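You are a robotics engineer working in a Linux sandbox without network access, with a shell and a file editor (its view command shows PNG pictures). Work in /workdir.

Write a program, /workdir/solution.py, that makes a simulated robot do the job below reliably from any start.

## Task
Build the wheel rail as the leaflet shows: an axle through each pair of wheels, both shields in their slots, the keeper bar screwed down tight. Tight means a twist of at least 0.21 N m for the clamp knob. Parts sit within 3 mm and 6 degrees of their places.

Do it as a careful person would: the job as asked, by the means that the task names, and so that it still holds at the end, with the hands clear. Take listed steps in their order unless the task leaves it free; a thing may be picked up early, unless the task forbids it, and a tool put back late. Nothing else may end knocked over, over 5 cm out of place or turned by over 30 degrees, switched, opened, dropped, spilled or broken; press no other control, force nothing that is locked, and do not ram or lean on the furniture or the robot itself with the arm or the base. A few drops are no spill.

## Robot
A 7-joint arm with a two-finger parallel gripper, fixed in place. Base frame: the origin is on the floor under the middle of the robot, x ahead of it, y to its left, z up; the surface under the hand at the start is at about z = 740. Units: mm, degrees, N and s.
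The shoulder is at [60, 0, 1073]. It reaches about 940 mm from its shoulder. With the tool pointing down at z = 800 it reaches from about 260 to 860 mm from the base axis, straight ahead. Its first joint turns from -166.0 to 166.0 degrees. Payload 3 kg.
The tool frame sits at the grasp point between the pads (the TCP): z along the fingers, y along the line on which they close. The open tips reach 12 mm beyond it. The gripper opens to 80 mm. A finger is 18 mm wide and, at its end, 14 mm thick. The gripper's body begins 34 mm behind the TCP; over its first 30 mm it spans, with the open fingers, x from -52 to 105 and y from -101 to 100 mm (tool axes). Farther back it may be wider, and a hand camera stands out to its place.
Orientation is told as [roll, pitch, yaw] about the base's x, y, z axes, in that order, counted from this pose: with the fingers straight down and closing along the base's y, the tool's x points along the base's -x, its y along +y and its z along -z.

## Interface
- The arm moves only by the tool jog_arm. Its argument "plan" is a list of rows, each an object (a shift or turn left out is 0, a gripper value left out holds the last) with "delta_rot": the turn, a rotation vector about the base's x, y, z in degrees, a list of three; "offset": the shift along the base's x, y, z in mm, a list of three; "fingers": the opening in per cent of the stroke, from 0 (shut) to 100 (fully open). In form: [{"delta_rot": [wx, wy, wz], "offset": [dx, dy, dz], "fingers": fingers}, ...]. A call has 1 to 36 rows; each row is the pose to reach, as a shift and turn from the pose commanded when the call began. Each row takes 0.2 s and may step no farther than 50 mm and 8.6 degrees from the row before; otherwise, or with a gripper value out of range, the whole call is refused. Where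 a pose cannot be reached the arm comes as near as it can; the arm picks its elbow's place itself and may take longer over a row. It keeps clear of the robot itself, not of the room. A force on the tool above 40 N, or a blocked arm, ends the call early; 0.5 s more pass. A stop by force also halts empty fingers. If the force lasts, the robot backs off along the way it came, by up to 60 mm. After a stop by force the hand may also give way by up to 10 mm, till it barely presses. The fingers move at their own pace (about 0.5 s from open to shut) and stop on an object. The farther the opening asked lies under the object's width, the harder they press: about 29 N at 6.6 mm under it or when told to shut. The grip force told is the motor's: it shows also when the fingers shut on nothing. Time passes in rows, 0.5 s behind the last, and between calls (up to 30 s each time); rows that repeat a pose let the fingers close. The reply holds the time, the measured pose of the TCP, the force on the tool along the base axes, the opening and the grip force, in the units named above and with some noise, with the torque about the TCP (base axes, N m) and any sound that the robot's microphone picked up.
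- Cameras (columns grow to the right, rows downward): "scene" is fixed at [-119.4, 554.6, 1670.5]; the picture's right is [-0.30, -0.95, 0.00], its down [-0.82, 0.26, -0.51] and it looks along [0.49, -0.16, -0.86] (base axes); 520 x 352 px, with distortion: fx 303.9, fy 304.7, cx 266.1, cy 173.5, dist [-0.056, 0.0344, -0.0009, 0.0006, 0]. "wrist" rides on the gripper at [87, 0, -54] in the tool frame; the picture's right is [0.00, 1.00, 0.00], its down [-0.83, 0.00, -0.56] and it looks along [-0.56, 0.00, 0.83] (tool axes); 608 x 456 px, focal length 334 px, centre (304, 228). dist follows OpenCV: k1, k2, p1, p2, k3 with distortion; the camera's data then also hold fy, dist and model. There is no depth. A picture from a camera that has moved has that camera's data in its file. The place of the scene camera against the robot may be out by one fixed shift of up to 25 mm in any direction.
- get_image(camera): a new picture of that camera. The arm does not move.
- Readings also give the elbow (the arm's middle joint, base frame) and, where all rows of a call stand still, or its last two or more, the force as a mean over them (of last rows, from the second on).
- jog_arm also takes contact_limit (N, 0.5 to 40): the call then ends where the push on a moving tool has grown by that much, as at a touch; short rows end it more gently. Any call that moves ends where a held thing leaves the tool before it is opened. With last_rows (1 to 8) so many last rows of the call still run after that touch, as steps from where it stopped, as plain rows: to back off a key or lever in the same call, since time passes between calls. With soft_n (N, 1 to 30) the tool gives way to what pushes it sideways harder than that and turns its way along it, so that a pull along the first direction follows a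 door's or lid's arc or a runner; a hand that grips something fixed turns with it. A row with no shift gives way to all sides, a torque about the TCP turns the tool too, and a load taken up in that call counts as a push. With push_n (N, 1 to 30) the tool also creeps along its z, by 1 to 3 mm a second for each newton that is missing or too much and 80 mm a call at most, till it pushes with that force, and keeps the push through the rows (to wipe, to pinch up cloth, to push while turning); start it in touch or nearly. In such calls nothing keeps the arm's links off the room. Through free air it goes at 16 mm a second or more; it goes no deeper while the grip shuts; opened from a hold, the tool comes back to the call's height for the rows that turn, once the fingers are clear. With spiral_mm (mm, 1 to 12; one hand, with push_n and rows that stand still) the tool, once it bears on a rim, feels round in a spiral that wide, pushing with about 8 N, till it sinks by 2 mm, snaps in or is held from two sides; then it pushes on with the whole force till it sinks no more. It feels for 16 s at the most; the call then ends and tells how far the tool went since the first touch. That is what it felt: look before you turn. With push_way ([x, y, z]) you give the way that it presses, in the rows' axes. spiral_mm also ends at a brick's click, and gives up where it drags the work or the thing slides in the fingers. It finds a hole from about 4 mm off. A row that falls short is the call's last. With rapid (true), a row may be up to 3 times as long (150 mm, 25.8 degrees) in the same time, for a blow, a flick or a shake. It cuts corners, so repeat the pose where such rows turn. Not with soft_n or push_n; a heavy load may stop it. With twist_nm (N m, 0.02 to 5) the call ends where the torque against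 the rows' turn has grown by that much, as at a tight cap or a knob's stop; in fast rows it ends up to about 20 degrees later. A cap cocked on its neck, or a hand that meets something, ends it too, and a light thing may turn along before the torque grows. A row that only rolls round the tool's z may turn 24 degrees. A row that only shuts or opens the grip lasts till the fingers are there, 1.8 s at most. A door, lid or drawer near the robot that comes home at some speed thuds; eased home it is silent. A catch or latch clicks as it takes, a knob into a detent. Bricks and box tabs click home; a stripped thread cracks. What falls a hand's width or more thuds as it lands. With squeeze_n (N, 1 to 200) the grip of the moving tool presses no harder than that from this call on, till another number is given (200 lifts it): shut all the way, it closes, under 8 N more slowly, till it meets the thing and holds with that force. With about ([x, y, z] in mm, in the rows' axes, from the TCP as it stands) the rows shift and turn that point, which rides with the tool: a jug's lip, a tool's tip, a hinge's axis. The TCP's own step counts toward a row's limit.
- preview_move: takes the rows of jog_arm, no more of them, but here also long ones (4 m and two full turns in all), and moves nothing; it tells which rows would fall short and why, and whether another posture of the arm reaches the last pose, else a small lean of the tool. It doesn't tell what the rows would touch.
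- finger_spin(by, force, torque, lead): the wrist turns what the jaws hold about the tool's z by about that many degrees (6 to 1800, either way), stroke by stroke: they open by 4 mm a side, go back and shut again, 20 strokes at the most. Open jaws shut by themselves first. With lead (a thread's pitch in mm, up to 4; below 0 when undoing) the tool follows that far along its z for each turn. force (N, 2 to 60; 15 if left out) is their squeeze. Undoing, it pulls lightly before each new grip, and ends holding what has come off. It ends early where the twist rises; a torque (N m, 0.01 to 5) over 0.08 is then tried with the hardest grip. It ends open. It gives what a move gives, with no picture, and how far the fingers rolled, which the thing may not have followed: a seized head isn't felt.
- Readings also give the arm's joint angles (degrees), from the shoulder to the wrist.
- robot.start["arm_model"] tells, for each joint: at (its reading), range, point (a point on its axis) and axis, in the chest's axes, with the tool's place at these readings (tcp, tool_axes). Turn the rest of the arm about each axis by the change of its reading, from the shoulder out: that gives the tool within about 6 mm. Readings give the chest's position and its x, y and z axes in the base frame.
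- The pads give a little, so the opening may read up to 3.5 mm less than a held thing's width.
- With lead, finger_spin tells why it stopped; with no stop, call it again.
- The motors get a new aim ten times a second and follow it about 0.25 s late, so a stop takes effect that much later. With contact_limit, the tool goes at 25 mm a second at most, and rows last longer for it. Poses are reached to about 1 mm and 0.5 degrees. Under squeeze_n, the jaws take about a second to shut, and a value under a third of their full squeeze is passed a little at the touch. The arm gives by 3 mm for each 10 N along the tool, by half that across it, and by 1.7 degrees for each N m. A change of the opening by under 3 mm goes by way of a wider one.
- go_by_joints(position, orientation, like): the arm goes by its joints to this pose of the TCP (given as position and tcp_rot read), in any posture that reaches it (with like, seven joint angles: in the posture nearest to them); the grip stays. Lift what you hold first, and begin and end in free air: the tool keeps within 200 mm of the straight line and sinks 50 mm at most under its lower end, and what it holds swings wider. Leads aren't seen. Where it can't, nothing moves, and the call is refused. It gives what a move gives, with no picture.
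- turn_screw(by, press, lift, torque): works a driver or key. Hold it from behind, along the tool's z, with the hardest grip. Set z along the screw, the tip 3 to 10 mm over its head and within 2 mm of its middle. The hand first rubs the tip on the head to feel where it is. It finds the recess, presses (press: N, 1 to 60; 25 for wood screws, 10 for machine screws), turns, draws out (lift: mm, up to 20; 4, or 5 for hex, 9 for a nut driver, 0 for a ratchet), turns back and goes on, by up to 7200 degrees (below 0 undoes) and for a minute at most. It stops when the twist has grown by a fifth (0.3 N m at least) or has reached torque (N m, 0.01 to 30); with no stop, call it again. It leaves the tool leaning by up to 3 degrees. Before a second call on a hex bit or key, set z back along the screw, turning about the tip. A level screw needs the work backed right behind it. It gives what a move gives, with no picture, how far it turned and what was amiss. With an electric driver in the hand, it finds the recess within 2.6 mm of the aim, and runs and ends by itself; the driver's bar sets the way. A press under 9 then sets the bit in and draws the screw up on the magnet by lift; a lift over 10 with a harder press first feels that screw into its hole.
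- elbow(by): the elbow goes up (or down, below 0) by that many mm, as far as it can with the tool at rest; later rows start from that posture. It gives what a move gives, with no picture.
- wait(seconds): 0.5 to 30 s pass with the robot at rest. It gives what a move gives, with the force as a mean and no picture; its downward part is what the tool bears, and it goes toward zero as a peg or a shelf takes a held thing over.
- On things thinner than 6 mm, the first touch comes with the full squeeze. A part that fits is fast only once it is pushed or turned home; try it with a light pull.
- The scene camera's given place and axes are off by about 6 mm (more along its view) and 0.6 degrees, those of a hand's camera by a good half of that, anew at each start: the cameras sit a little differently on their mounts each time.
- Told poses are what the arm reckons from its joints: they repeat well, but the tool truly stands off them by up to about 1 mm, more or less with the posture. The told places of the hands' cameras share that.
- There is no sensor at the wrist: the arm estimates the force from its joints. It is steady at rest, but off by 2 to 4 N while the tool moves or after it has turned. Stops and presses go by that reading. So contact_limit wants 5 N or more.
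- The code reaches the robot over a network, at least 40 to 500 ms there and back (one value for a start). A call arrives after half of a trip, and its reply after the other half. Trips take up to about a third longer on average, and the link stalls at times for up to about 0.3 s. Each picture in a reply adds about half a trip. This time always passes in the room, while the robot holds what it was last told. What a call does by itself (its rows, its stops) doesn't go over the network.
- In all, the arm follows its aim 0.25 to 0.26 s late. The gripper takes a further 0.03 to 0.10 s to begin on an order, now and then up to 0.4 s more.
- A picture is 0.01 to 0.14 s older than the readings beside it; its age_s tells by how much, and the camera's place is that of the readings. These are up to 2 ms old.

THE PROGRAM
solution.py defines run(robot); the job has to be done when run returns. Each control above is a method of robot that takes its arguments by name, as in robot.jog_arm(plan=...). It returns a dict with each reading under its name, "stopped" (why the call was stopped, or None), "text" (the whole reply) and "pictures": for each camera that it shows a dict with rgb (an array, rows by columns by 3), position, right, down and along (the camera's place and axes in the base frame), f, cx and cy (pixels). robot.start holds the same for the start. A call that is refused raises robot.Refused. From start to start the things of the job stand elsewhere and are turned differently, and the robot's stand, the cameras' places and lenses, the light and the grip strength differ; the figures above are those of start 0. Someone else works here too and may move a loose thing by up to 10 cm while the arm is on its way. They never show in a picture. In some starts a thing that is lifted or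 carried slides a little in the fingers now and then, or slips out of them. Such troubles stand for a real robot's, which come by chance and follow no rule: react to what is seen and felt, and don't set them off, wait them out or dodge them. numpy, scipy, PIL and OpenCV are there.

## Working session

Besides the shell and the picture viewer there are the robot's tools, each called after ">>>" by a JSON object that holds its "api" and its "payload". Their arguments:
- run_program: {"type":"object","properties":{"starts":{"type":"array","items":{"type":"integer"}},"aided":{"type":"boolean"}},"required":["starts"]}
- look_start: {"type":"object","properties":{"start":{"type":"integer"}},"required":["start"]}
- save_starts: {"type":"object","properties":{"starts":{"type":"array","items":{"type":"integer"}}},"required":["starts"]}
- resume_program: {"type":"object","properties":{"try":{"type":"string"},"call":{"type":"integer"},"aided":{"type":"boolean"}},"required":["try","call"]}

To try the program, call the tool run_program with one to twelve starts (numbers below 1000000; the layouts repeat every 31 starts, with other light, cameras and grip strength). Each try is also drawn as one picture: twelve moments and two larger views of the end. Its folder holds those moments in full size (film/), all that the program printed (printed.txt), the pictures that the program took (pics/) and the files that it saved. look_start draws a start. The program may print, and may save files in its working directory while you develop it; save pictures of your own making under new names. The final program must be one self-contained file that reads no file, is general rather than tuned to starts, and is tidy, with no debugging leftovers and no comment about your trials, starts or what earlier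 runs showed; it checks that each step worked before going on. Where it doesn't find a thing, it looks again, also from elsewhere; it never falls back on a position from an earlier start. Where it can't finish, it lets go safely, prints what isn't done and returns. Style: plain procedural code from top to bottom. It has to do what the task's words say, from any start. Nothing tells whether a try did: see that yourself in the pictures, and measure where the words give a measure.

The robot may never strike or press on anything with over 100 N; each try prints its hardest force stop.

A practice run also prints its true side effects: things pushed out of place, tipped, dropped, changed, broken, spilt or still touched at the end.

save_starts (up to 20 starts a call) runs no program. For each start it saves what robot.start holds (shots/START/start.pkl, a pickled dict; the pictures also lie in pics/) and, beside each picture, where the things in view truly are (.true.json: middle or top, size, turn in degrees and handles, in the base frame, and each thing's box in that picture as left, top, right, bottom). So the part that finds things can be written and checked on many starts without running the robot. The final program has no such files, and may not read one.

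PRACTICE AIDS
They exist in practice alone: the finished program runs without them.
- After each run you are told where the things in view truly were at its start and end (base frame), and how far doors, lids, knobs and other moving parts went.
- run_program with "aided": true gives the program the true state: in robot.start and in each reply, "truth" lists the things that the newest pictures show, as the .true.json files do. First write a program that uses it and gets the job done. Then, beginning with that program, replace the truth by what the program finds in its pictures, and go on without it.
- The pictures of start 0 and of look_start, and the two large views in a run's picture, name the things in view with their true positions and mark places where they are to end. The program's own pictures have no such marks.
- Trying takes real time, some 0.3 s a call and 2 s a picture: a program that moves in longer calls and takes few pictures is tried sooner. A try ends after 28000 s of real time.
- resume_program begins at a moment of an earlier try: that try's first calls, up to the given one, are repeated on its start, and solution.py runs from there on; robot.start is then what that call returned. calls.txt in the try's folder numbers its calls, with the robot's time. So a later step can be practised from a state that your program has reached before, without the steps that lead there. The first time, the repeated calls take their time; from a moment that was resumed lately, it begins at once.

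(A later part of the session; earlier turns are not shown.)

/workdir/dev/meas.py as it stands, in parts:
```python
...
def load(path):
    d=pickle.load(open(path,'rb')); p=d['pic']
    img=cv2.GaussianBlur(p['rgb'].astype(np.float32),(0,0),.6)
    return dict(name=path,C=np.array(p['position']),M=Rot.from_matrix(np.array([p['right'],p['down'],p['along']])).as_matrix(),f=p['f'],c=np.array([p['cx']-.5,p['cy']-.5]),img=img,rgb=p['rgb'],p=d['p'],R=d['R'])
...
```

View /workdir/view/a.png

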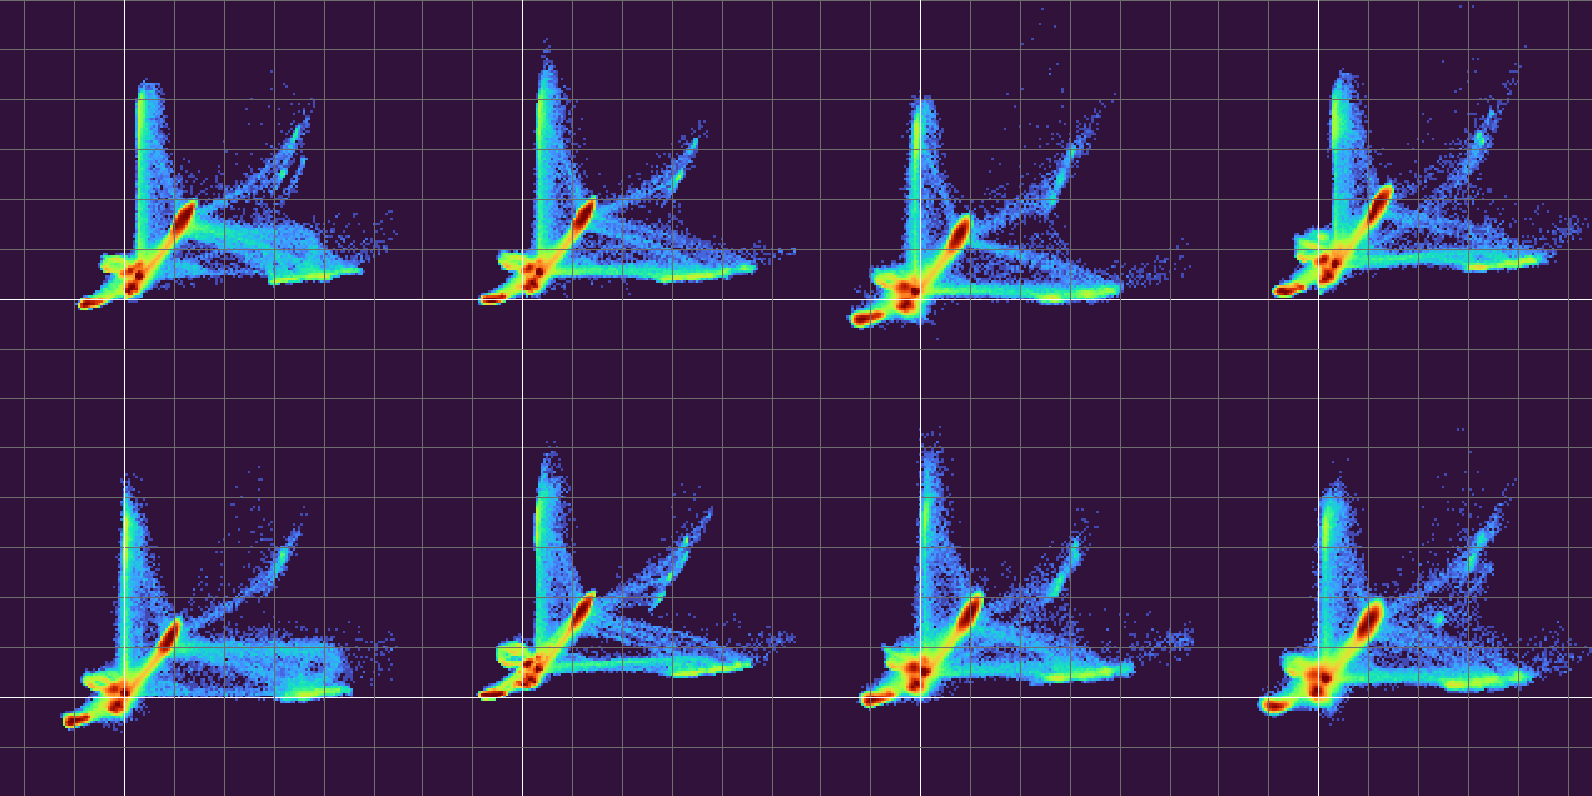

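View /workdir/view/b.png

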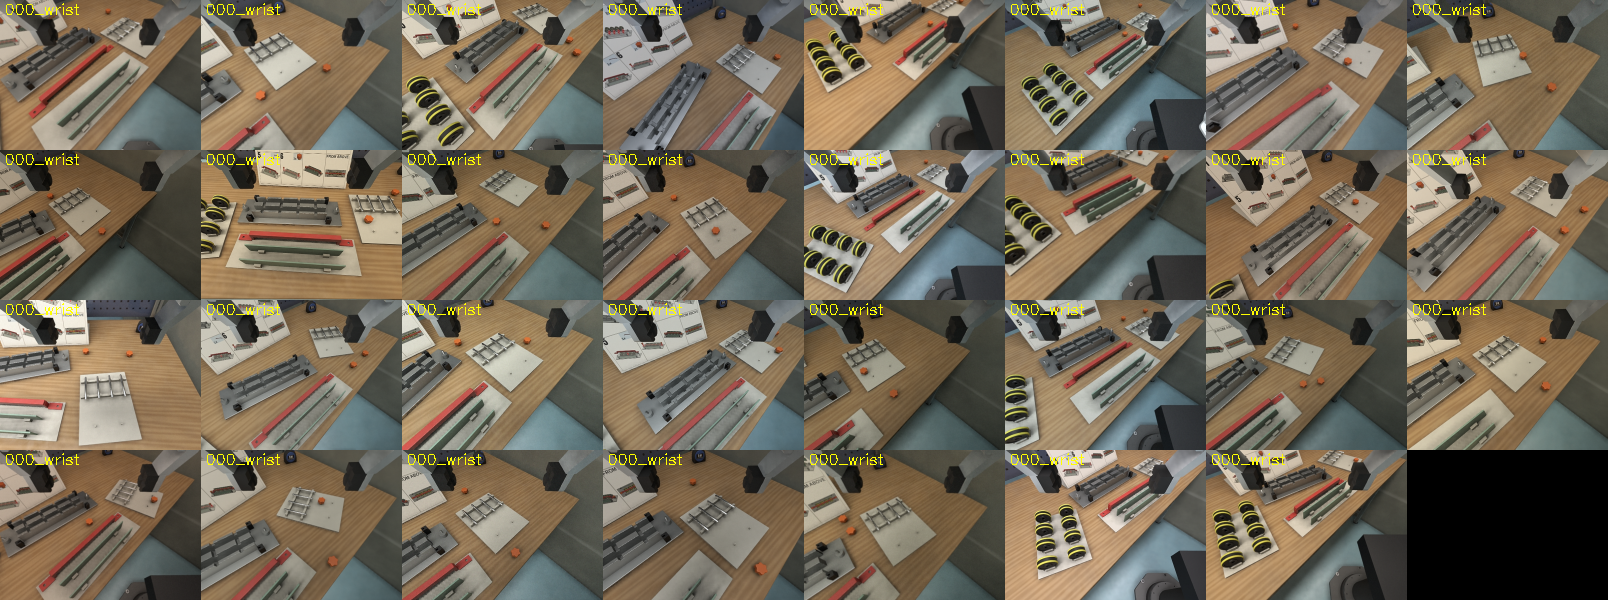

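```bash
cd /workdir && mkdir -p src && cat > src/a_shapes.py <<'E'
"""Builds the wheel rail: wheels, axles, shields, keeper bar and clamp knobs, in that order.

Every thing is a set of convex solids. They serve to measure it by its edges in the wrist
camera's pictures, to tell what hides what, and to keep the hand clear of it.
Units are mm, degrees and N; poses are 4 x 4 matrices.
"""
from itertools import product

import cv2
import numpy as np
from numpy.linalg import inv, norm
from scipy.ndimage import maximum_filter1d
from scipy.spatial import ConvexHull
from scipy.spatial.transform import Rotation

BENCH_Z = 740.0
SIDES = (-1, 1)
UP = np.array([0.0, 0.0, 1.0])


# ---------------------------------------------------------------- poses

def pose(x=0.0, y=0.0, z=0.0, yaw=0.0, pitch=0.0, roll=0.0):
    m = np.eye(4)
    m[:3, :3] = Rotation.from_euler('xyz', [roll, pitch, yaw], degrees=True).as_matrix()
    m[:3, 3] = x, y, z
    return m


def turn(vector):
    return Rotation.from_rotvec(vector, degrees=True).as_matrix()


def turn_between(a, b):
    """The rotation vector that takes pose a to pose b."""
    return Rotation.from_matrix(b[:3, :3] @ a[:3, :3].T).as_rotvec(degrees=True)


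def moved(m, shift, rotation=(0, 0, 0)):
    """The pose shifted, and turned about its own origin."""
    out = m.copy()
    out[:3, :3] = turn(rotation) @ m[:3, :3]
    out[:3, 3] += shift
    return out


def apply(m, points):
    return np.asarray(points, float) @ m[:3, :3].T + m[:3, 3]


def heading(vector):
    return np.degrees(np.arctan2(vector[1], vector[0]))


def wrap(angle, period=360):
    return (angle + period / 2) % period - period / 2


# ---------------------------------------------------------------- shapes

def grid(xs, ys, zs):
    """All combinations of the coordinates; two of each give a box."""
    return np.array(list(product(*map(np.atleast_1d, (xs, ys, zs)))), float)


def both(value):
    return -value, value


def lathe(axis, profile, centre=(0, 0, 0), count=24):
    """Rings about a coordinate axis, one for each (place on the axis, radius)."""
    a = np.arange(count) * 2 * np.pi / count
    rings = np.vstack([np.c_[np.full(count, h), r * np.cos(a), r * np.sin(a)] for h, r in profile])
    return np.roll(rings, axis, axis=1) + centre


def border(xs, ys, z, step=45):
    """Points along the sides of a level rectangle."""
    along = [np.linspace(a, b, int((b - a) / step) + 2) for a, b in (xs, ys)]
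    return np.vstack([grid(along[0], ys, z), grid(xs, along[1][1:-1], z)])


def depth_outside(shape, points):
    """How far each point lies outside the shape (below 0: inside)."""
    sides = points @ shape['planes'][:, :3].T + shape['planes'][:, 3]
    return np.maximum.reduceat(sides, shape['firsts'], axis=1).min(axis=1)


def make_shape(solids, marks=(), step=1.5):
    """Face planes and edge points of convex solids; marks are (colour, points) to know it by."""
    planes, edges = [], []
    for corners in solids:
        hull = ConvexHull(corners)
        planes.append(np.unique(hull.equations.round(5), axis=0))
        for face, k in product(range(len(hull.simplices)), range(3)):
            other = hull.neighbors[face, k]
            left, right = hull.equations[[face, other], :3]
            if other > face and left @ right < 0.9999:
                a, b = corners[hull.simplices[face, [k - 1, k - 2]]]
                length = norm(b - a)
                count = max(1, int(length / step))
                points = a + np.outer((np.arange(count) + 0.5) / count, b - a)
                edges.append(np.c_[points, np.tile(np.r_[(b - a) / length, left, right], (count, 1))])
    corners = np.vstack(solids)
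    shape = {'planes': np.vstack(planes), 'firsts': np.cumsum([0] + [len(p) for p in planes[:-1]]),
             'low': corners.min(axis=0), 'high': corners.max(axis=0), 'marks': marks}
    edges = np.vstack(edges).reshape(-1, 4, 3)
    point, _, left, right = edges.transpose(1, 0, 2)
    in_the_open = np.minimum(depth_outside(shape, point + 0.1 * left), depth_outside(shape, point + 0.1 * right))
    on_a_flat = depth_outside(shape, point + 0.3 * (left + right)) > 0
    shape['edges'] = edges[(in_the_open > 0) | ~on_a_flat & (depth_outside(shape, point) > -0.05)]
    return shape


def board_marks(xs, ys, z, colour):
    inner, outer = np.array([8, -8]), np.array([-10, 10])
    return [(colour, border(xs + inner, ys + inner, z)), ('wood', border(xs + outer, ys + outer, z))]


STATIONS = (-96, -32, 32, 96)
STUD_X = 178


def frame_shape():
    solids = [grid(both(195), both(61.5), (0, 12))]
    ends = [(-134, -134)] + [(x + s * 4.2, x + s * 5.3) for x in STATIONS for s in SIDES] + [(134, 134)]
    for ys in (both(8.9), (30.7, 38.4), (-38.4, -30.7)):
        solids.append(grid(both(134), ys, (12, 40.4)))
        for (low_a, top_a), (low_b, top_b) in zip(ends[::2], ends[1::2]):
            solids.append(np.vstack([grid((low_a, low_b), ys, 40.4), grid((top_a, top_b), ys, 49)]))
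    post = (((134, 143.2), (42.8, 47.9)), ((134, 143.2), (53.25, 58.4)), ((143.2, 150.8), (42.8, 58.4)))
    solids += [grid(xs, ys, (12, 40.4)) * mirror for xs, ys in post for mirror in grid(SIDES, SIDES, 1)]
    for x in both(STUD_X):
        solids += [lathe(2, ((12, 11), (28.7, 11)), (x, 0, 0)), lathe(2, ((28.7, 2.9), (44.5, 2.9)), (x, 0, 0))]
    posts = grid((-147, -142, -137, 137, 142, 147), (-55, -46, 46, 55), 36)
    return make_shape(solids, board_marks(both(195), both(61.5), 12.1, 'grey') + [('black', posts)])


def wheel_shape():
    rims = [lathe(1, ((5 * s, 27.3), (6 * s, 28), (8.3 * s, 28), (10 * s, 26)), count=48) for s in SIDES]
    tread = lathe(1, ((-5, 27.3), (5, 27.3)), count=48) * [0.99, 1, 0.99]
    return make_shape(rims + [tread], [('yellow', lathe(1, ((-7.3, 28.1), (7.3, 28.1))))])


WHEEL_SLOTS = grid(both(44), (-93, -31, 31, 93), 39)


def wheel_tray_shape():
    solids = [grid(both(84), both(124), (0, 6))]
    for slot, s in product(WHEEL_SLOTS * [1, 1, 0], SIDES):
        solids.append(grid(both(16), (11 * s, 15 * s), (6, 20)) + slot)
        solids.append(np.vstack([grid((6 * s, 22 * s), both(10), 6), grid(22 * s, both(10), 18)]) + slot)
    rims = np.vstack([grid(both(10), both(7), 26) + slot for slot in WHEEL_SLOTS])
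    return make_shape(solids, board_marks(both(84), both(124), 6.1, 'grey') + [('yellow', rims)])


AXLE_SLOTS = grid((-66, -22, 22, 66), 0, 26)


def axle_shape():
    return make_shape([lathe(0, ((-46, 2.2), (-42, 4), (42, 4), (46, 2.2)))], step=0.8)


def axle_board_shape():
    solids = [grid(both(90), (-170, 70), (0, 6))]
    for s in SIDES:
        solids.append(grid(both(85), (26 * s, 34 * s), (6, 20)))
    return make_shape(solids, board_marks(both(90), (-170, 70), 6.1, 'grey') + [
        ('plain', grid((-65, 0, 65), (-145, -80), 6.1)), ('busy', grid(AXLE_SLOTS[:, 0], (-35, 0, 35), 26))])


SHIELD_SLOTS = grid(0, both(21), 28)


def shield_shape():
    along = np.linspace(-136, 136, 18)
    faces = np.vstack([grid(along, 0, 23.1), grid(along, both(2.1), (0, 15))])
    return make_shape([grid(both(142), both(2), both(23))], [('green', faces)])


def shield_tray_shape():
    solids = [grid(both(200), (-34.5, 88), (0, 5))]
    for y, mirror in product(SHIELD_SLOTS[:, 1], grid(SIDES, SIDES, 1)):
        solids.append(grid((90, 110), (2.6, 10.6), (5, 21)) * mirror + [0, y, 0])
    shields = grid(np.linspace(-130, 130, 8), SHIELD_SLOTS[:, 1], 45)
    return make_shape(solids, board_marks(both(200), (-34.5, 88), 5.1, 'grey') + [('green', shields)])


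def keeper_shape():
    solids = [grid(both(146), both(7.8), (21, 37.6))]
    for s in SIDES:
        solids += [grid((141 * s, 148 * s), both(10.5), (0, 31)), grid((148 * s, 192 * s), both(11), (0, 4)),
                   lathe(2, ((3, 3.7), (4.15, 3.7)), (STUD_X * s, 0, 0))]
    top = np.vstack([grid(np.linspace(-140, 140, 15), both(3), 37.7), grid((-187, -163, 163, 187), both(6), 4.1)])
    return make_shape(solids, [('red', top)])


def knob_shape():
    a = np.radians(np.arange(-30, 31, 7.5))
    radius = 13.1 + 1.4 * np.cos(6 * a)
    lobe = np.vstack([np.c_[radius * np.cos(a), radius * np.sin(a)], [0, 0]])
    lobe = np.vstack([np.c_[lobe, np.full(len(lobe), z)] for z in (10, 23)])
    solids = [apply(pose(yaw=yaw), lobe) for yaw in range(0, 360, 60)] + [lathe(2, ((0, 7.5), (10, 7.5)))]
    return make_shape(solids, [('orange', lathe(2, ((23.1, 4), (23.1, 9)), count=6))], step=0.8)


def leaflet_shape():
    """The leaflet on its stand, from the middle of its lower edge."""
    lean = pose(roll=55)
    sheet = apply(lean, grid(both(230), (0, 325), 0))
    return make_shape([np.vstack([sheet, sheet * [1, 1, 0]])], [
        ('grey', apply(lean, grid(np.linspace(-215, 215, 12), (12, 100), 0.1))),
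        ('wood', grid(np.linspace(-215, 215, 12), -8, 0)), ('wood', grid(both(245), (0, 15, 30), 0))], step=4)


SHAPES = {
    'frame': frame_shape(), 'wheel': wheel_shape(), 'wheel tray': wheel_tray_shape(), 'axle': axle_shape(),
    'axle board': axle_board_shape(), 'shield': shield_shape(), 'shield tray': shield_tray_shape(),
    'keeper': keeper_shape(), 'knob': knob_shape(), 'leaflet': leaflet_shape(),
    'finger': make_shape([grid(both(9), (0, 14), (-8, 11.7)),
                          np.vstack([grid(both(9), (0, 14.5), -8), grid(both(10.5), (0, 26), (-26, -34))])], step=3),
    'hand': make_shape([grid((-52, 105), both(101), (-64, -34))], step=8),
}

E
cat > src/b_vision.py <<'E'

# ---------------------------------------------------------------- what is known

STATE = {}
THINGS = []


def add_thing(kind, place, on=None):
    """Notes a thing; with `on`, its pose counts from that thing and rides with it."""
    THINGS.append({'id': len(THINGS), 'kind': kind, 'pose': place, 'on': on})
    return THINGS[-1]


def where(thing):
    return where(thing['on']) @ thing['pose'] if thing['on'] else thing['pose']


def set_place(thing, place, on):
    thing['on'], thing['pose'] = on, inv(where(on)) @ place if on else place


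def bodies(without=()):
    return [(SHAPES[t['kind']], where(t)) for t in THINGS if t not in without and not t.get('lost')]


def finger_bodies(tool, opening):
    return [(SHAPES['finger'], tool @ pose(yaw=yaw) @ pose(y=opening / 2)) for yaw in (0, 180)]


# ---------------------------------------------------------------- pictures

WOOD_CHROMA = np.array([0.18, -0.22])
EDGE_MIN = 3.5


def make_view(picture, tool, opening):
    rgb = picture['rgb'].astype(np.float32)
    return {'rgb': rgb, 'tones': 16 * np.sqrt(cv2.GaussianBlur(rgb, (0, 0), 0.6) + 10), 'tool': tool,
            'fingers': finger_bodies(tool, opening), 'f': picture['f'],
            'centre': np.array([picture['cx'], picture['cy']]) - 0.5}


def camera(view):
    return view['tool'] @ STATE['mount']


def project(view, points):
    """Pixels of the points, and which of them lie in the picture."""
    local = apply(inv(camera(view)), points)
    pixels = view['centre'] + view['f'] * local[:, :2] / np.maximum(local[:, 2:], 1)
    size = view['rgb'].shape[1::-1]
    return pixels, (local[:, 2] > 10) & (pixels > 3).all(axis=1) & (pixels < np.subtract(size, 4)).all(axis=1)


def hidden(points, eye, obstacles, grown=-0.1):
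    """Which points have an obstacle, grown by so much, between them and the eye."""
    out = np.zeros(len(points), bool)
    for shape, place in obstacles:
        to_local = inv(place)
        start, end = apply(to_local, points), apply(to_local, eye)
        ray = end - start + 1e-9
        a, b = (shape['low'] - grown - start) / ray, (shape['high'] + grown - start) / ray
        near = ~out & (np.minimum(a, b).max(axis=1).clip(0) < np.maximum(a, b).min(axis=1))
        if near.any():
            normals, offsets = shape['planes'][:, :3], shape['planes'][:, 3] - grown
            at_start, at_end = start[near] @ normals.T + offsets, normals @ end + offsets
            crossing = at_start / (at_start - at_end + 1e-9)
            enter = np.where(at_start > 0, np.where(at_end > 0, 2, crossing), 0)
            leave = np.where((at_start <= 0) & (at_end > 0), crossing, 1)
            out[near] = (np.maximum.reduceat(enter, shape['firsts'], axis=1)
                         < np.minimum.reduceat(leave, shape['firsts'], axis=1)).any(axis=1)
    return out


def in_sight(view, points, obstacles):
    seen = project(view, points)[1]
    eye = camera(view)[:3, 3]
    seen[seen] = ~hidden(points[seen], eye, view['fingers'], STATE['finger margin'])
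    seen[seen] = ~hidden(points[seen], eye, obstacles)
    return seen


def chroma(view):
    """Log red and log blue against green, and log green."""
    logs = np.log(cv2.GaussianBlur(view['rgb'], (0, 0), 0.7) + 8)
    return np.dstack([logs[..., 0] - logs[..., 1], logs[..., 2] - logs[..., 1], logs[..., 1]])


def balance_colours(views):
    """Takes the bench's wood, the commonest warm colour, as the reference for all colours."""
    pixels = np.vstack([chroma(view)[::4, ::4].reshape(-1, 3) for view in views])
    wood = np.median(pixels[pixels[:, 0] - pixels[:, 1] > 0.3], axis=0)
    for _ in range(3):
        wood = np.median(pixels[norm(pixels[:, :2] - wood[:2], axis=1) < 0.12], axis=0)
    STATE['cast'] = wood - np.r_[WOOD_CHROMA, 0]


def colours(view):
    if 'colours' not in view:
        red, blue, light = (chroma(view) - STATE['cast']).transpose(2, 0, 1)
        grey = np.hypot(red + 0.01, blue - 0.025) < 0.1
        contrast = cv2.morphologyEx(light, cv2.MORPH_GRADIENT, np.ones((7, 7)))
        view['colours'] = {
            'wood': np.hypot(red - WOOD_CHROMA[0], blue - WOOD_CHROMA[1]) < 0.11,
            'grey': grey & (light > -0.8), 'black': (light < -0.7) & (np.hypot(red, blue) < 0.2),
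            'plain': grey & (contrast < 0.12), 'busy': grey & (contrast > 0.25),
            'yellow': (blue < -0.25) & (red < -0.25 * blue), 'green': (red < -0.065) & (blue < -0.3 * red),
            'orange': (red > 0.36) & (blue < -0.4 * red), 'red': (red > 0.3) & (blue > -0.3 * red)}
    return view['colours']


def coloured(view, colour, points):
    column, row = project(view, points)[0].round().astype(int).T
    return colours(view)[colour][row, column]


def colour_share(thing, views):
    """The share of a part's marks in sight that show its colour."""
    hits = []
    for view, (colour, marks) in product(views, SHAPES[thing['kind']]['marks']):
        points = apply(where(thing), marks)
        hits += list(coloured(view, colour, points[in_sight(view, points, bodies())]))
    return np.mean(hits) if len(hits) > 2 else 0.0


# ---------------------------------------------------------------- finding things roughly

CELL = 4
CELL_XS, CELL_YS = np.arange(-400, 1100, CELL), np.arange(-1000, 1050, CELL)


def plan_map(views, colour, z):
    """Seen from above: how far the views agree that the colour lies at that height."""
    total, count = 0.03, 0.1
    for view in views:
        if 'free' not in view:
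            view['free'] = np.ones(view['rgb'].shape[:2], np.float32)
            for shape, place in view['fingers']:
                outline = cv2.convexHull(project(view, apply(place, shape['edges'][:, 0]))[0].astype(np.int32))
                cv2.fillConvexPoly(view['free'], outline, 0)
                cv2.polylines(view['free'], [outline], True, 0, int(7 * STATE['finger margin']))
        lens = np.array([[view['f'], 0, view['centre'][0]], [0, view['f'], view['centre'][1]], [0, 0, 1]])
        cells = np.array([[0, CELL, CELL_XS[0]], [CELL, 0, CELL_YS[0]], [0, 0, z], [0, 0, 1]])
        layers = np.dstack([colours(view)[colour] * view['free'], view['free']])
        layers = cv2.warpPerspective(layers, lens @ inv(camera(view))[:3] @ cells, (len(CELL_YS), len(CELL_XS)),
                                     flags=cv2.INTER_LINEAR | cv2.WARP_INVERSE_MAP)
        total, count = total + layers[..., 0], count + layers[..., 1]
    return total / count


def likely_places(marks, views, z, yaws, count=3):
    """The level poses at height z at which the views best show the marks, with their scores."""
    margin = 300 // CELL
    rows, columns = len(CELL_XS), len(CELL_YS)
    maps = {(colour, h): np.pad((plan_map(views, colour, z + h) * 100).astype(np.int16), margin)
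            for colour, points in marks for h in set(points[:, 2])}
    best, best_yaw = np.zeros((rows, columns), np.int16), np.zeros((rows, columns))
    for yaw in yaws:
        score = np.zeros_like(best)
        for colour, points in marks:
            cells = (apply(pose(yaw=yaw), points)[:, :2] / CELL).round().astype(int) + margin
            for (i, j), h in zip(cells, points[:, 2]):
                score += maps[colour, h][i:i + rows, j:j + columns]
        best_yaw[score > best] = yaw
        best = np.maximum(best, score)
    places = []
    for _ in range(count):
        i, j = np.unravel_index(best.argmax(), best.shape)
        score = best[i, j] / 100 / sum(len(points) for _, points in marks)
        places.append((score, pose(CELL_XS[i], CELL_YS[j], z, best_yaw[i, j])))
        cv2.circle(best, (int(j), int(i)), 24 // CELL, 0, -1)
    return places


# ---------------------------------------------------------------- measuring things by their edges

def visible_edges(thing, view):
    """Points on the edges and outlines that the view shows, with their pixels and normals."""
    place, edges = where(thing), SHAPES[thing['kind']]['edges']
    to_eye = apply(inv(place), camera(view)[:3, 3]) - edges[:, 0]
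    left, right = ((edges[:, side] * to_eye).sum(axis=1) > 0 for side in (2, 3))
    sharp = (edges[:, 2] * edges[:, 3]).sum(axis=1) < 0.7
    edges = edges[(left != right) | sharp & left]
    points = apply(place, edges[:, 0])
    pixels = project(view, points)[0]
    along = project(view, apply(place, edges[:, 0] + 0.1 * edges[:, 1]))[0] - pixels
    along /= norm(along, axis=1, keepdims=True) + 1e-12
    spacing = np.where(abs(along) > 0.7, 4, 2)
    keep = np.unique(np.c_[pixels // spacing, spacing], axis=0, return_index=True)[1]
    keep = keep[in_sight(view, points[keep], bodies())]
    return points[keep], pixels[keep], along[keep, ::-1] * [1, -1]


def edge_profiles(view, pixels, normals, reach):
    """The strength of edges across each pixel, in half pixels from -reach to reach."""
    steps = np.arange(-2 * reach - 1, 2 * reach + 2) / 2
    tones = 0
    for aside in (-1.5, 0, 1.5):
        at = (pixels + normals[:, ::-1] * [aside, -aside])[:, None] + normals[:, None] * steps[:, None]
        tones = tones + cv2.remap(view['tones'], at.astype(np.float32), None, cv2.INTER_CUBIC,
                                  borderMode=cv2.BORDER_REPLICATE) / 3
    return norm(tones[:, 2:] - tones[:, :-2], axis=2)


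def nearest_edges(profiles):
    """For each profile: the offset in pixels of its clearest edge, and whether there is one."""
    before, here, after = profiles[:, :-2], profiles[:, 1:-1], profiles[:, 2:]
    offsets = (np.arange(here.shape[1]) - here.shape[1] // 2) / 2
    peaks = (here >= before) & (here > after) & (here > EDGE_MIN)
    best = np.arange(len(here)), (peaks * np.sqrt(here) / (1 + (offsets / offsets[-1]) ** 2)).argmax(axis=1)
    curve = np.minimum(before[best] - 2 * here[best] + after[best], -1e-6)
    return offsets[best[1]] + 0.25 * (before[best] - after[best]) / curve * peaks[best], peaks[best]


def edge_evidence(thing, views, axes, reach):
    """Edge profiles, and how each edge shifts with the thing (6 columns) and with the camera (6 more)."""
    profiles, slopes = [np.zeros((0, 4 * reach + 1))], [np.zeros((0, 12))]
    for view in views:
        points, pixels, normals = visible_edges(thing, view)
        if len(points):
            eye = camera(view)
            local = apply(inv(eye), points)
            pull = np.c_[normals, -(normals * local[:, :2]).sum(axis=1) / local[:, 2]] * view['f'] / local[:, 2:]
            world = pull @ eye[:3, :3].T
            lever = np.radians(np.cross(points - where(thing)[:3, 3], world))
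            slopes.append(np.c_[world @ axes, lever @ axes, -pull, -np.radians(np.cross(local, pull))])
            profiles.append(edge_profiles(view, pixels, normals, reach))
    return np.vstack(profiles), np.vstack(slopes)


def best_guess(profiles, slopes, spread):
    """Tries many small changes of pose and returns the one that lays most edges on edges."""
    chance = np.random.default_rng(0)
    some = chance.permutation(len(slopes))[:400]
    strength, slopes = profiles[some] / (profiles[some] + 2 * EDGE_MIN), slopes[some]
    middle, best = strength.shape[1] // 2, np.zeros(len(spread))
    for scale in (1, 0.4, 0.15):
        width = 1 + 2 * int(0.25 * scale * np.median(norm(slopes * spread, axis=1)))
        blurred = cv2.blur(maximum_filter1d(strength, width, axis=1), (width, 1))
        tries = (best + chance.uniform(-scale, scale, (1500, len(spread))) * spread).clip(-spread, spread)
        tries[0] = best
        columns = (2 * tries @ slopes.T + middle).round().astype(int).clip(0, 2 * middle)
        scores = blurred[np.arange(len(slopes)), columns].mean(axis=1)
        best = tries[(scores - 0.004 * ((tries / spread) ** 2).sum(axis=1)).argmax()]
    return best


def fit(thing, views, spread, axes=np.eye(3), mount_spread=(1e-4,) * 6):
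    """Moves the thing, by about the spread at most (3 shifts, 3 turns), till its edges lie on those
    in the views, and with a mount spread the camera too. Returns the share of its edges found."""
    spread, total = np.r_[spread, mount_spread], np.zeros(12)
    share = 0.0
    for reach in (30, 4, 3, 2, 2):
        profiles, slopes = edge_evidence(thing, views, axes, reach)
        if len(slopes) < 12:
            return 0.0
        if reach > 4:
            change = best_guess(profiles, slopes, spread)
        else:
            offsets, found = nearest_edges(profiles)
            change, prior = np.zeros(12), (3 / spread) ** 2
            for _ in range(5):
                weighted = slopes.T * found / (1 + ((offsets - slopes @ change) * 4 / reach) ** 2)
                change = np.linalg.solve(weighted @ slopes + np.diag(prior), weighted @ offsets - prior * total)
            share = np.mean(found & (abs(offsets - slopes @ change) < 0.8))
        total += change
        set_place(thing, moved(where(thing), axes @ change[:3], axes @ change[3:6]), thing['on'])
        STATE['mount'] = STATE['mount'] @ moved(np.eye(4), change[6:9], change[9:])
    return share


def level(shift, yaw, height=0.01, tilt=0.001):
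    """The spread for a thing that stands on something level."""
    return shift, shift, height, tilt, tilt, yaw

E
cat > dev/lib.py <<'E'
import pickle,time,glob,sys
t0=time.time()
for f in sorted(glob.glob('/workdir/src/[a-y]_*.py')): exec(compile(open(f).read(),f,'exec'))
np.set_printoptions(precision=2,suppress=True,linewidth=170)
def old(path,corr=True):
    d=pickle.load(open(path,'rb'));p=d['pic']
    N=np.eye(4);a=np.radians(34.2);N[:3,:3]=np.array([[0,1,0],[-np.cos(a),0,-np.sin(a)],[-np.sin(a),0,np.cos(a)]]).T;N[:3,3]=86.6,0,-53.6
    T=np.eye(4);T[:3,:3]=Rotation.from_matrix(np.array([p['right'],p['down'],p['along']]).T).as_matrix()@N[:3,:3].T;T[:3,3]=d['p']
    STATE.setdefault('mount',N@moved(np.eye(4),[-1.66,2.92,-.46],[.34,.1,-.09]) if corr else N);STATE.setdefault('finger margin',1 if corr else 5)
    v=make_view(p,T,d['opening']);v['truth']=d['truth'];return v
def ps(m): return np.r_[m[:3,3],Rotation.from_matrix(m[:3,:3]).as_euler('xyz',degrees=True)]
def draw(view,things=None,sc=2,crop=None,fingers=False):
    im=cv2.resize((255*(view['rgb'][:,:,::-1]/255)**.75).astype('B'),None,fx=sc,fy=sc,interpolation=cv2.INTER_CUBIC)
    px=[visible_edges(t,view)[1] for t in (THINGS if things is None else things)]
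    if fingers:
        for s,p in view['fingers']:
            P=apply(p,s['edges'][:,0]);px.append(project(view,P[~hidden(P,camera(view)[:3,3],view['fingers'])])[0])
    for x,y in np.vstack(px+[np.zeros((0,2))]): cv2.circle(im,(int((x+.5)*sc),int((y+.5)*sc)),int(sc>=2),(255,0,255),-1)
    im=im[::-1,::-1]
    if crop: im=im[int(crop[1]*sc):int(crop[3]*sc),int(crop[0]*sc):int(crop[2]*sc)]
    return im
def mont(ims,cols,out='a'):
    h=max(i.shape[0] for i in ims);w=max(i.shape[1] for i in ims)
    ims=[cv2.copyMakeBorder(np.ascontiguousarray(i),0,h-i.shape[0],0,w-i.shape[1],0) for i in ims]
    while len(ims)%cols: ims.append(ims[0]*0)
    cv2.imwrite('/workdir/view/'+out+'.png',np.vstack([np.hstack(ims[i:i+cols]) for i in range(0,len(ims),cols)]))
E
cat > dev/t.py <<'E'
exec(open('dev/lib.py').read())
print('load',time.time()-t0,{k:(len(s['edges']),len(s['planes'])) for k,s in SHAPES.items()})
V=[old(f'runs/007_start2/f{i}.pkl',False) for i in (0,1,2,3,4,5,6,8,9,10,11)]
for v in V: print(ps(v['tool']@np.diag([-1,1,-1,1])))
N=STATE['mount'].copy()
fr=add_thing('frame',pose(528,412,740,-41))
t0=time.time();print(fit(fr,V[:1],level(10,3)),ps(where(fr)),time.time()-t0)
for i in range(2):
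    t0=time.time();print(fit(fr,V,level(4,1,3,.2),mount_spread=(5,5,5,.8,.8,.8)),ps(where(fr)),ps(inv(N)@STATE['mount']),time.time()-t0)
STATE['finger margin']=1
pickle.dump((STATE['mount'],where(fr)),open('dev/m2.pkl','wb'))
for v in V: print(fit(fr,[v],level(3,1)),ps(where(fr)))
z=where(fr)[2,3]
W=[old(f'runs/006_start2/w{i}.pkl') for i in range(4)]
tr=add_thing('wheel tray',pose(216.8,588.5,z,-44.8))
ws=[add_thing('wheel',pose(*s),tr) for s in WHEEL_SLOTS]
print(fit(tr,W,level(4,2)),ps(where(tr)))
for w in ws: t0=time.time();print(fit(w,W,level(3,3,2)),ps(w['pose']),time.time()-t0)
mont([draw(W[1],sc=3,crop=(90,200,360,440)),draw(W[2],sc=3,crop=(0,0,270,240),fingers=True),draw(W[3],sc=3,crop=(200,200,470,440)),draw(V[6],sc=3,crop=(100,200,370,440))],2)
E
python dev/t.py
```

```text
load 0.909651517868042 {'frame': (6686, 290), 'wheel': (1536, 342), 'wheel tray': (4788, 182), 'axle': (2856, 74), 'axle board': (2152, 18), 'shield': (884, 6), 'shield tray': (2296, 54), 'keeper': (1436, 82), 'knob': (1270, 86), 'leaflet': (731, 5), 'finger': (143, 15), 'hand': (188, 6)}
[515.1  405.7  950.1   -0.2    0.06  49.91]
[434.2  495.7  869.4    0.02  -9.97  50.09]
[465.8  532.7  855.3    0.03  18.01  50.19]
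[557.9  456.2  854.9    0.11  18.05  49.94]
[648.8  379.6  856.3    0.13  18.05  49.93]
[617.6  341.5  869.     0.11  -9.85  50.02]
[585.5  333.9  865.8    0.13 -24.82  50.11]
[620.2  353.8  866.9    0.06   0.02  99.83]
[607.   346.8  866.6    0.02   0.31 139.62]
[440.9  486.4  867.    -0.06  -0.   -40.18]
[609.9  332.6  885.4   -0.1    0.13 179.97]
0.6403641881638846 [522.85 415.46 740.     0.    -0.   -39.66] 0.11914896965026855
0.8375698575806743 [524.53 415.56 739.54   0.27  -0.04 -39.57] [-1.53  2.98 -0.95  0.33  0.03 -0.08] 0.9647228717803955
0.8372987262677241 [524.54 415.57 739.55   0.3   -0.04 -39.57] [-1.52  2.97 -0.97  0.32  0.03 -0.08] 0.9147641658782959
0.8974108451392281 [524.64 415.35 739.55   0.3   -0.04 -39.58]
0.8691741618969746 [524.69 415.44 739.55   0.3   -0.04 -39.58]
0.8536764705882353 [524.65 415.45 739.55   0.3   -0.04 -39.5 ]
0.8458149779735683 [524.57 415.64 739.55   0.3   -0.04 -39.56]
0.8216885007278021 [524.29 415.69 739.55   0.3   -0.04 -39.58]
0.8306686046511628 [524.62 415.6  739.55   0.3   -0.04 -39.57]
0.8209640397857689 [524.47 415.56 739.55   0.3   -0.04 -39.57]
0.8692579505300353 [524.55 415.75 739.55   0.3   -0.04 -39.6 ]
0.8831870357866306 [524.47 415.56 739.55   0.3   -0.04 -39.56]
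0.8501672240802676 [524.52 415.72 739.55   0.3   -0.04 -39.55]
0.8581005586592179 [524.5  415.54 739.55   0.3   -0.04 -39.56]
0.552776600254345 [215.18 591.2  739.55   0.     0.   -44.94]
0.7244094488188977 [-41.07 -93.8   39.38   0.     0.     0.12] 0.0695803165435791
0.7561837455830389 [-41.24 -31.46  39.29   0.    -0.     0.1 ] 0.06464362144470215
0.7893569844789357 [-41.32  30.6   39.43  -0.     0.     0.27] 0.05869889259338379
0.7978142076502732 [-41.43  92.98  39.25  -0.     0.     0.09] 0.05732846260070801
0.7132459970887919 [ 47.16 -93.57  39.35   0.    -0.     0.31] 0.06695938110351562
0.7304492512479202 [ 47.06 -31.38  39.37  -0.     0.     0.21] 0.0644679069519043
0.8293838862559242 [47.07 30.82 39.38 -0.   -0.    0.1 ] 0.06015372276306152
0.864406779661017 [46.84 92.69 39.58 -0.    0.    0.6 ] 0.048029184341430664
```

View /workdir/view/a.png

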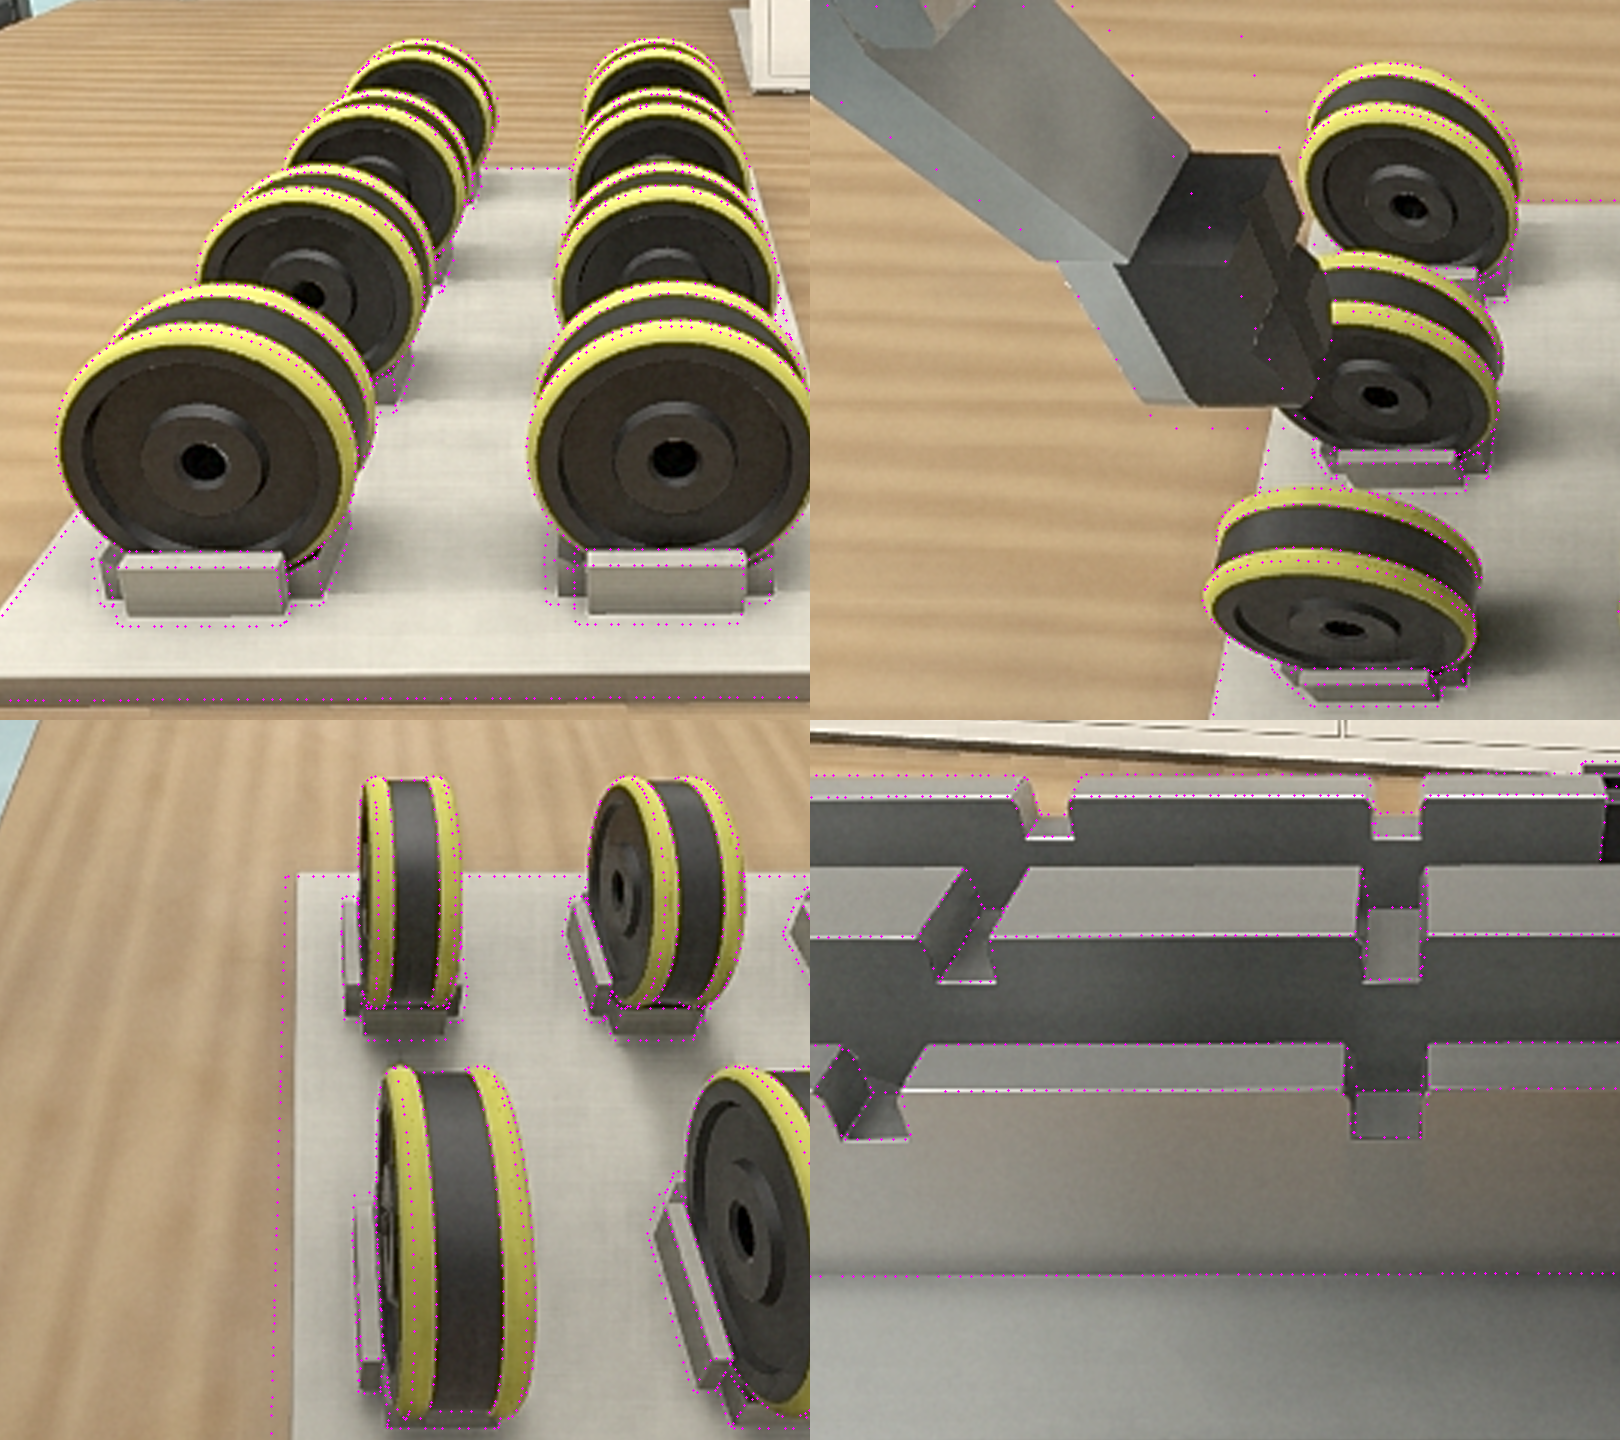

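```bash
cd /workdir && cat >> dev/lib.py <<'E'
def tune(kind,build,par,pairs,steps=(1,.4,.15),spread=None,axes=None):
    """pairs: (thing, views). coordinate search on sizes"""
    def score(p,w):
        SHAPES[kind]=make_shape(build(**p),step=1.2);s=[]
        for t,vs in pairs:
            for u,_ in pairs: u['lost']=u.get('solo') and u is not t
            for v in vs:
                P,q,n=visible_edges(t,v)
                if len(P): g=edge_profiles(v,q,n,3);k=np.exp(-.5*(np.arange(-6,7)/2/w)**2);s.append(np.sqrt(g+3)@k/k.sum())
        return np.concatenate(s).mean()
    for st,w in zip(steps,(1.2,.6,.3)):
        for rep in range(2):
            score(par,w)
            if spread:
                for t,vs in pairs:
                    for u,_ in pairs: u['lost']=u.get('solo') and u is not t
                    t['share']=fit(t,vs,spread)
            b=score(par,w)
            for k in par:
                for d in (st,-st):
                    n=0
                    while n<5 and (s:=score({**par,k:par[k]+d},w))>b: b=s;par[k]+=d;n+=1
                    if n: break
    score(par,w);print(kind,{k:round(v,2) for k,v in par.items()})
    for t,_ in pairs: print('  ',ps(t['pose']),round(t.get('share',0),2))
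E
cat > dev/t.py <<'E'
exec(open('dev/lib.py').read())
STATE['mount'],F=pickle.load(open('dev/m2.pkl','rb'));z=F[2,3]
W=[old(f'runs/006_start2/w{i}.pkl') for i in range(4)]
tr=add_thing('wheel tray',pose(217.,588.8,z,-44.9))
ws=[add_thing('wheel',where(tr)@pose(*s)) for s in WHEEL_SLOTS]
def wheel(a,ra,rc,f,rf):
    return [lathe(1,((a*s,ra),(6.2*s,rc-.1),(7.5*s,rc),(8.8*s,rc-.4),(f*s-.3*s,rc-1.1),(f*s,rf)),count=48) for s in SIDES]+[lathe(1,((-a,ra-.2),(a,ra-.2)),count=48)]
tune('wheel',wheel,dict(a=5,ra=27,rc=28,f=10,rf=26),[(w,W[1:]) for w in ws[::3]],(.3,.2,.1),level(2,2,2))
def tray(X,Y,t,cx,c0,c1,ch,rx,ry,rh):
    solids = [grid(both(X), both(Y), (0, t))]
    for slot, s in product(WHEEL_SLOTS * [1, 1, 0], SIDES):
        solids.append(grid(both(cx), (c0 * s, c1 * s), (t, ch)) + slot)
        solids.append(np.vstack([grid((3 * s, rx * s), both(ry), t), grid(rx * s, both(ry), rh)]) + slot)
    return solids
tune('wheel tray',tray,dict(X=82,Y=120,t=6,cx=15,c0=11,c1=15,ch=18,rx=21,ry=9,rh=16),[(tr,W[1:])])
G=[old(f'runs/007_start2/g{i}.pkl') for i in (80,20,0)]
mont([draw(W[1],sc=3,crop=(90,200,360,440)),draw(W[3],sc=3,crop=(200,200,470,440))]+[draw(G[0],[],3,c,True) for c in ((0,0,270,150),(338,0,608,150))]+[draw(g,[],3,(170,0,440,150),True) for g in G[1:]],2)
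E
sed -i 's/(-26, -34))\])\], step=3)/(-26, -34))])], step=1.5)/' src/a_shapes.py; time python dev/t.py
```

```text
wheel {'a': 4.9, 'ra': 26.8, 'rc': 27.9, 'f': 10.0, 'rf': 25.2}
   [119.98 553.79 779.23   0.    -0.   -44.75] 0.97
   [251.93 686.78 778.81  -0.    -0.   -44.68] 0.89
   [270.52 579.95 779.11   0.    -0.   -44.87] 0.93
wheel tray {'X': 83.6, 'Y': 119.75, 't': 7.85, 'cx': 13, 'c0': 10.55, 'c1': 14.3, 'ch': 19.8, 'rx': 10.2, 'ry': 11.7, 'rh': 16}
   [217.   588.8  739.55   0.     0.   -44.9 ] 0
real	0m18.305s
user	0m35.511s
sys	0m0.167s
```

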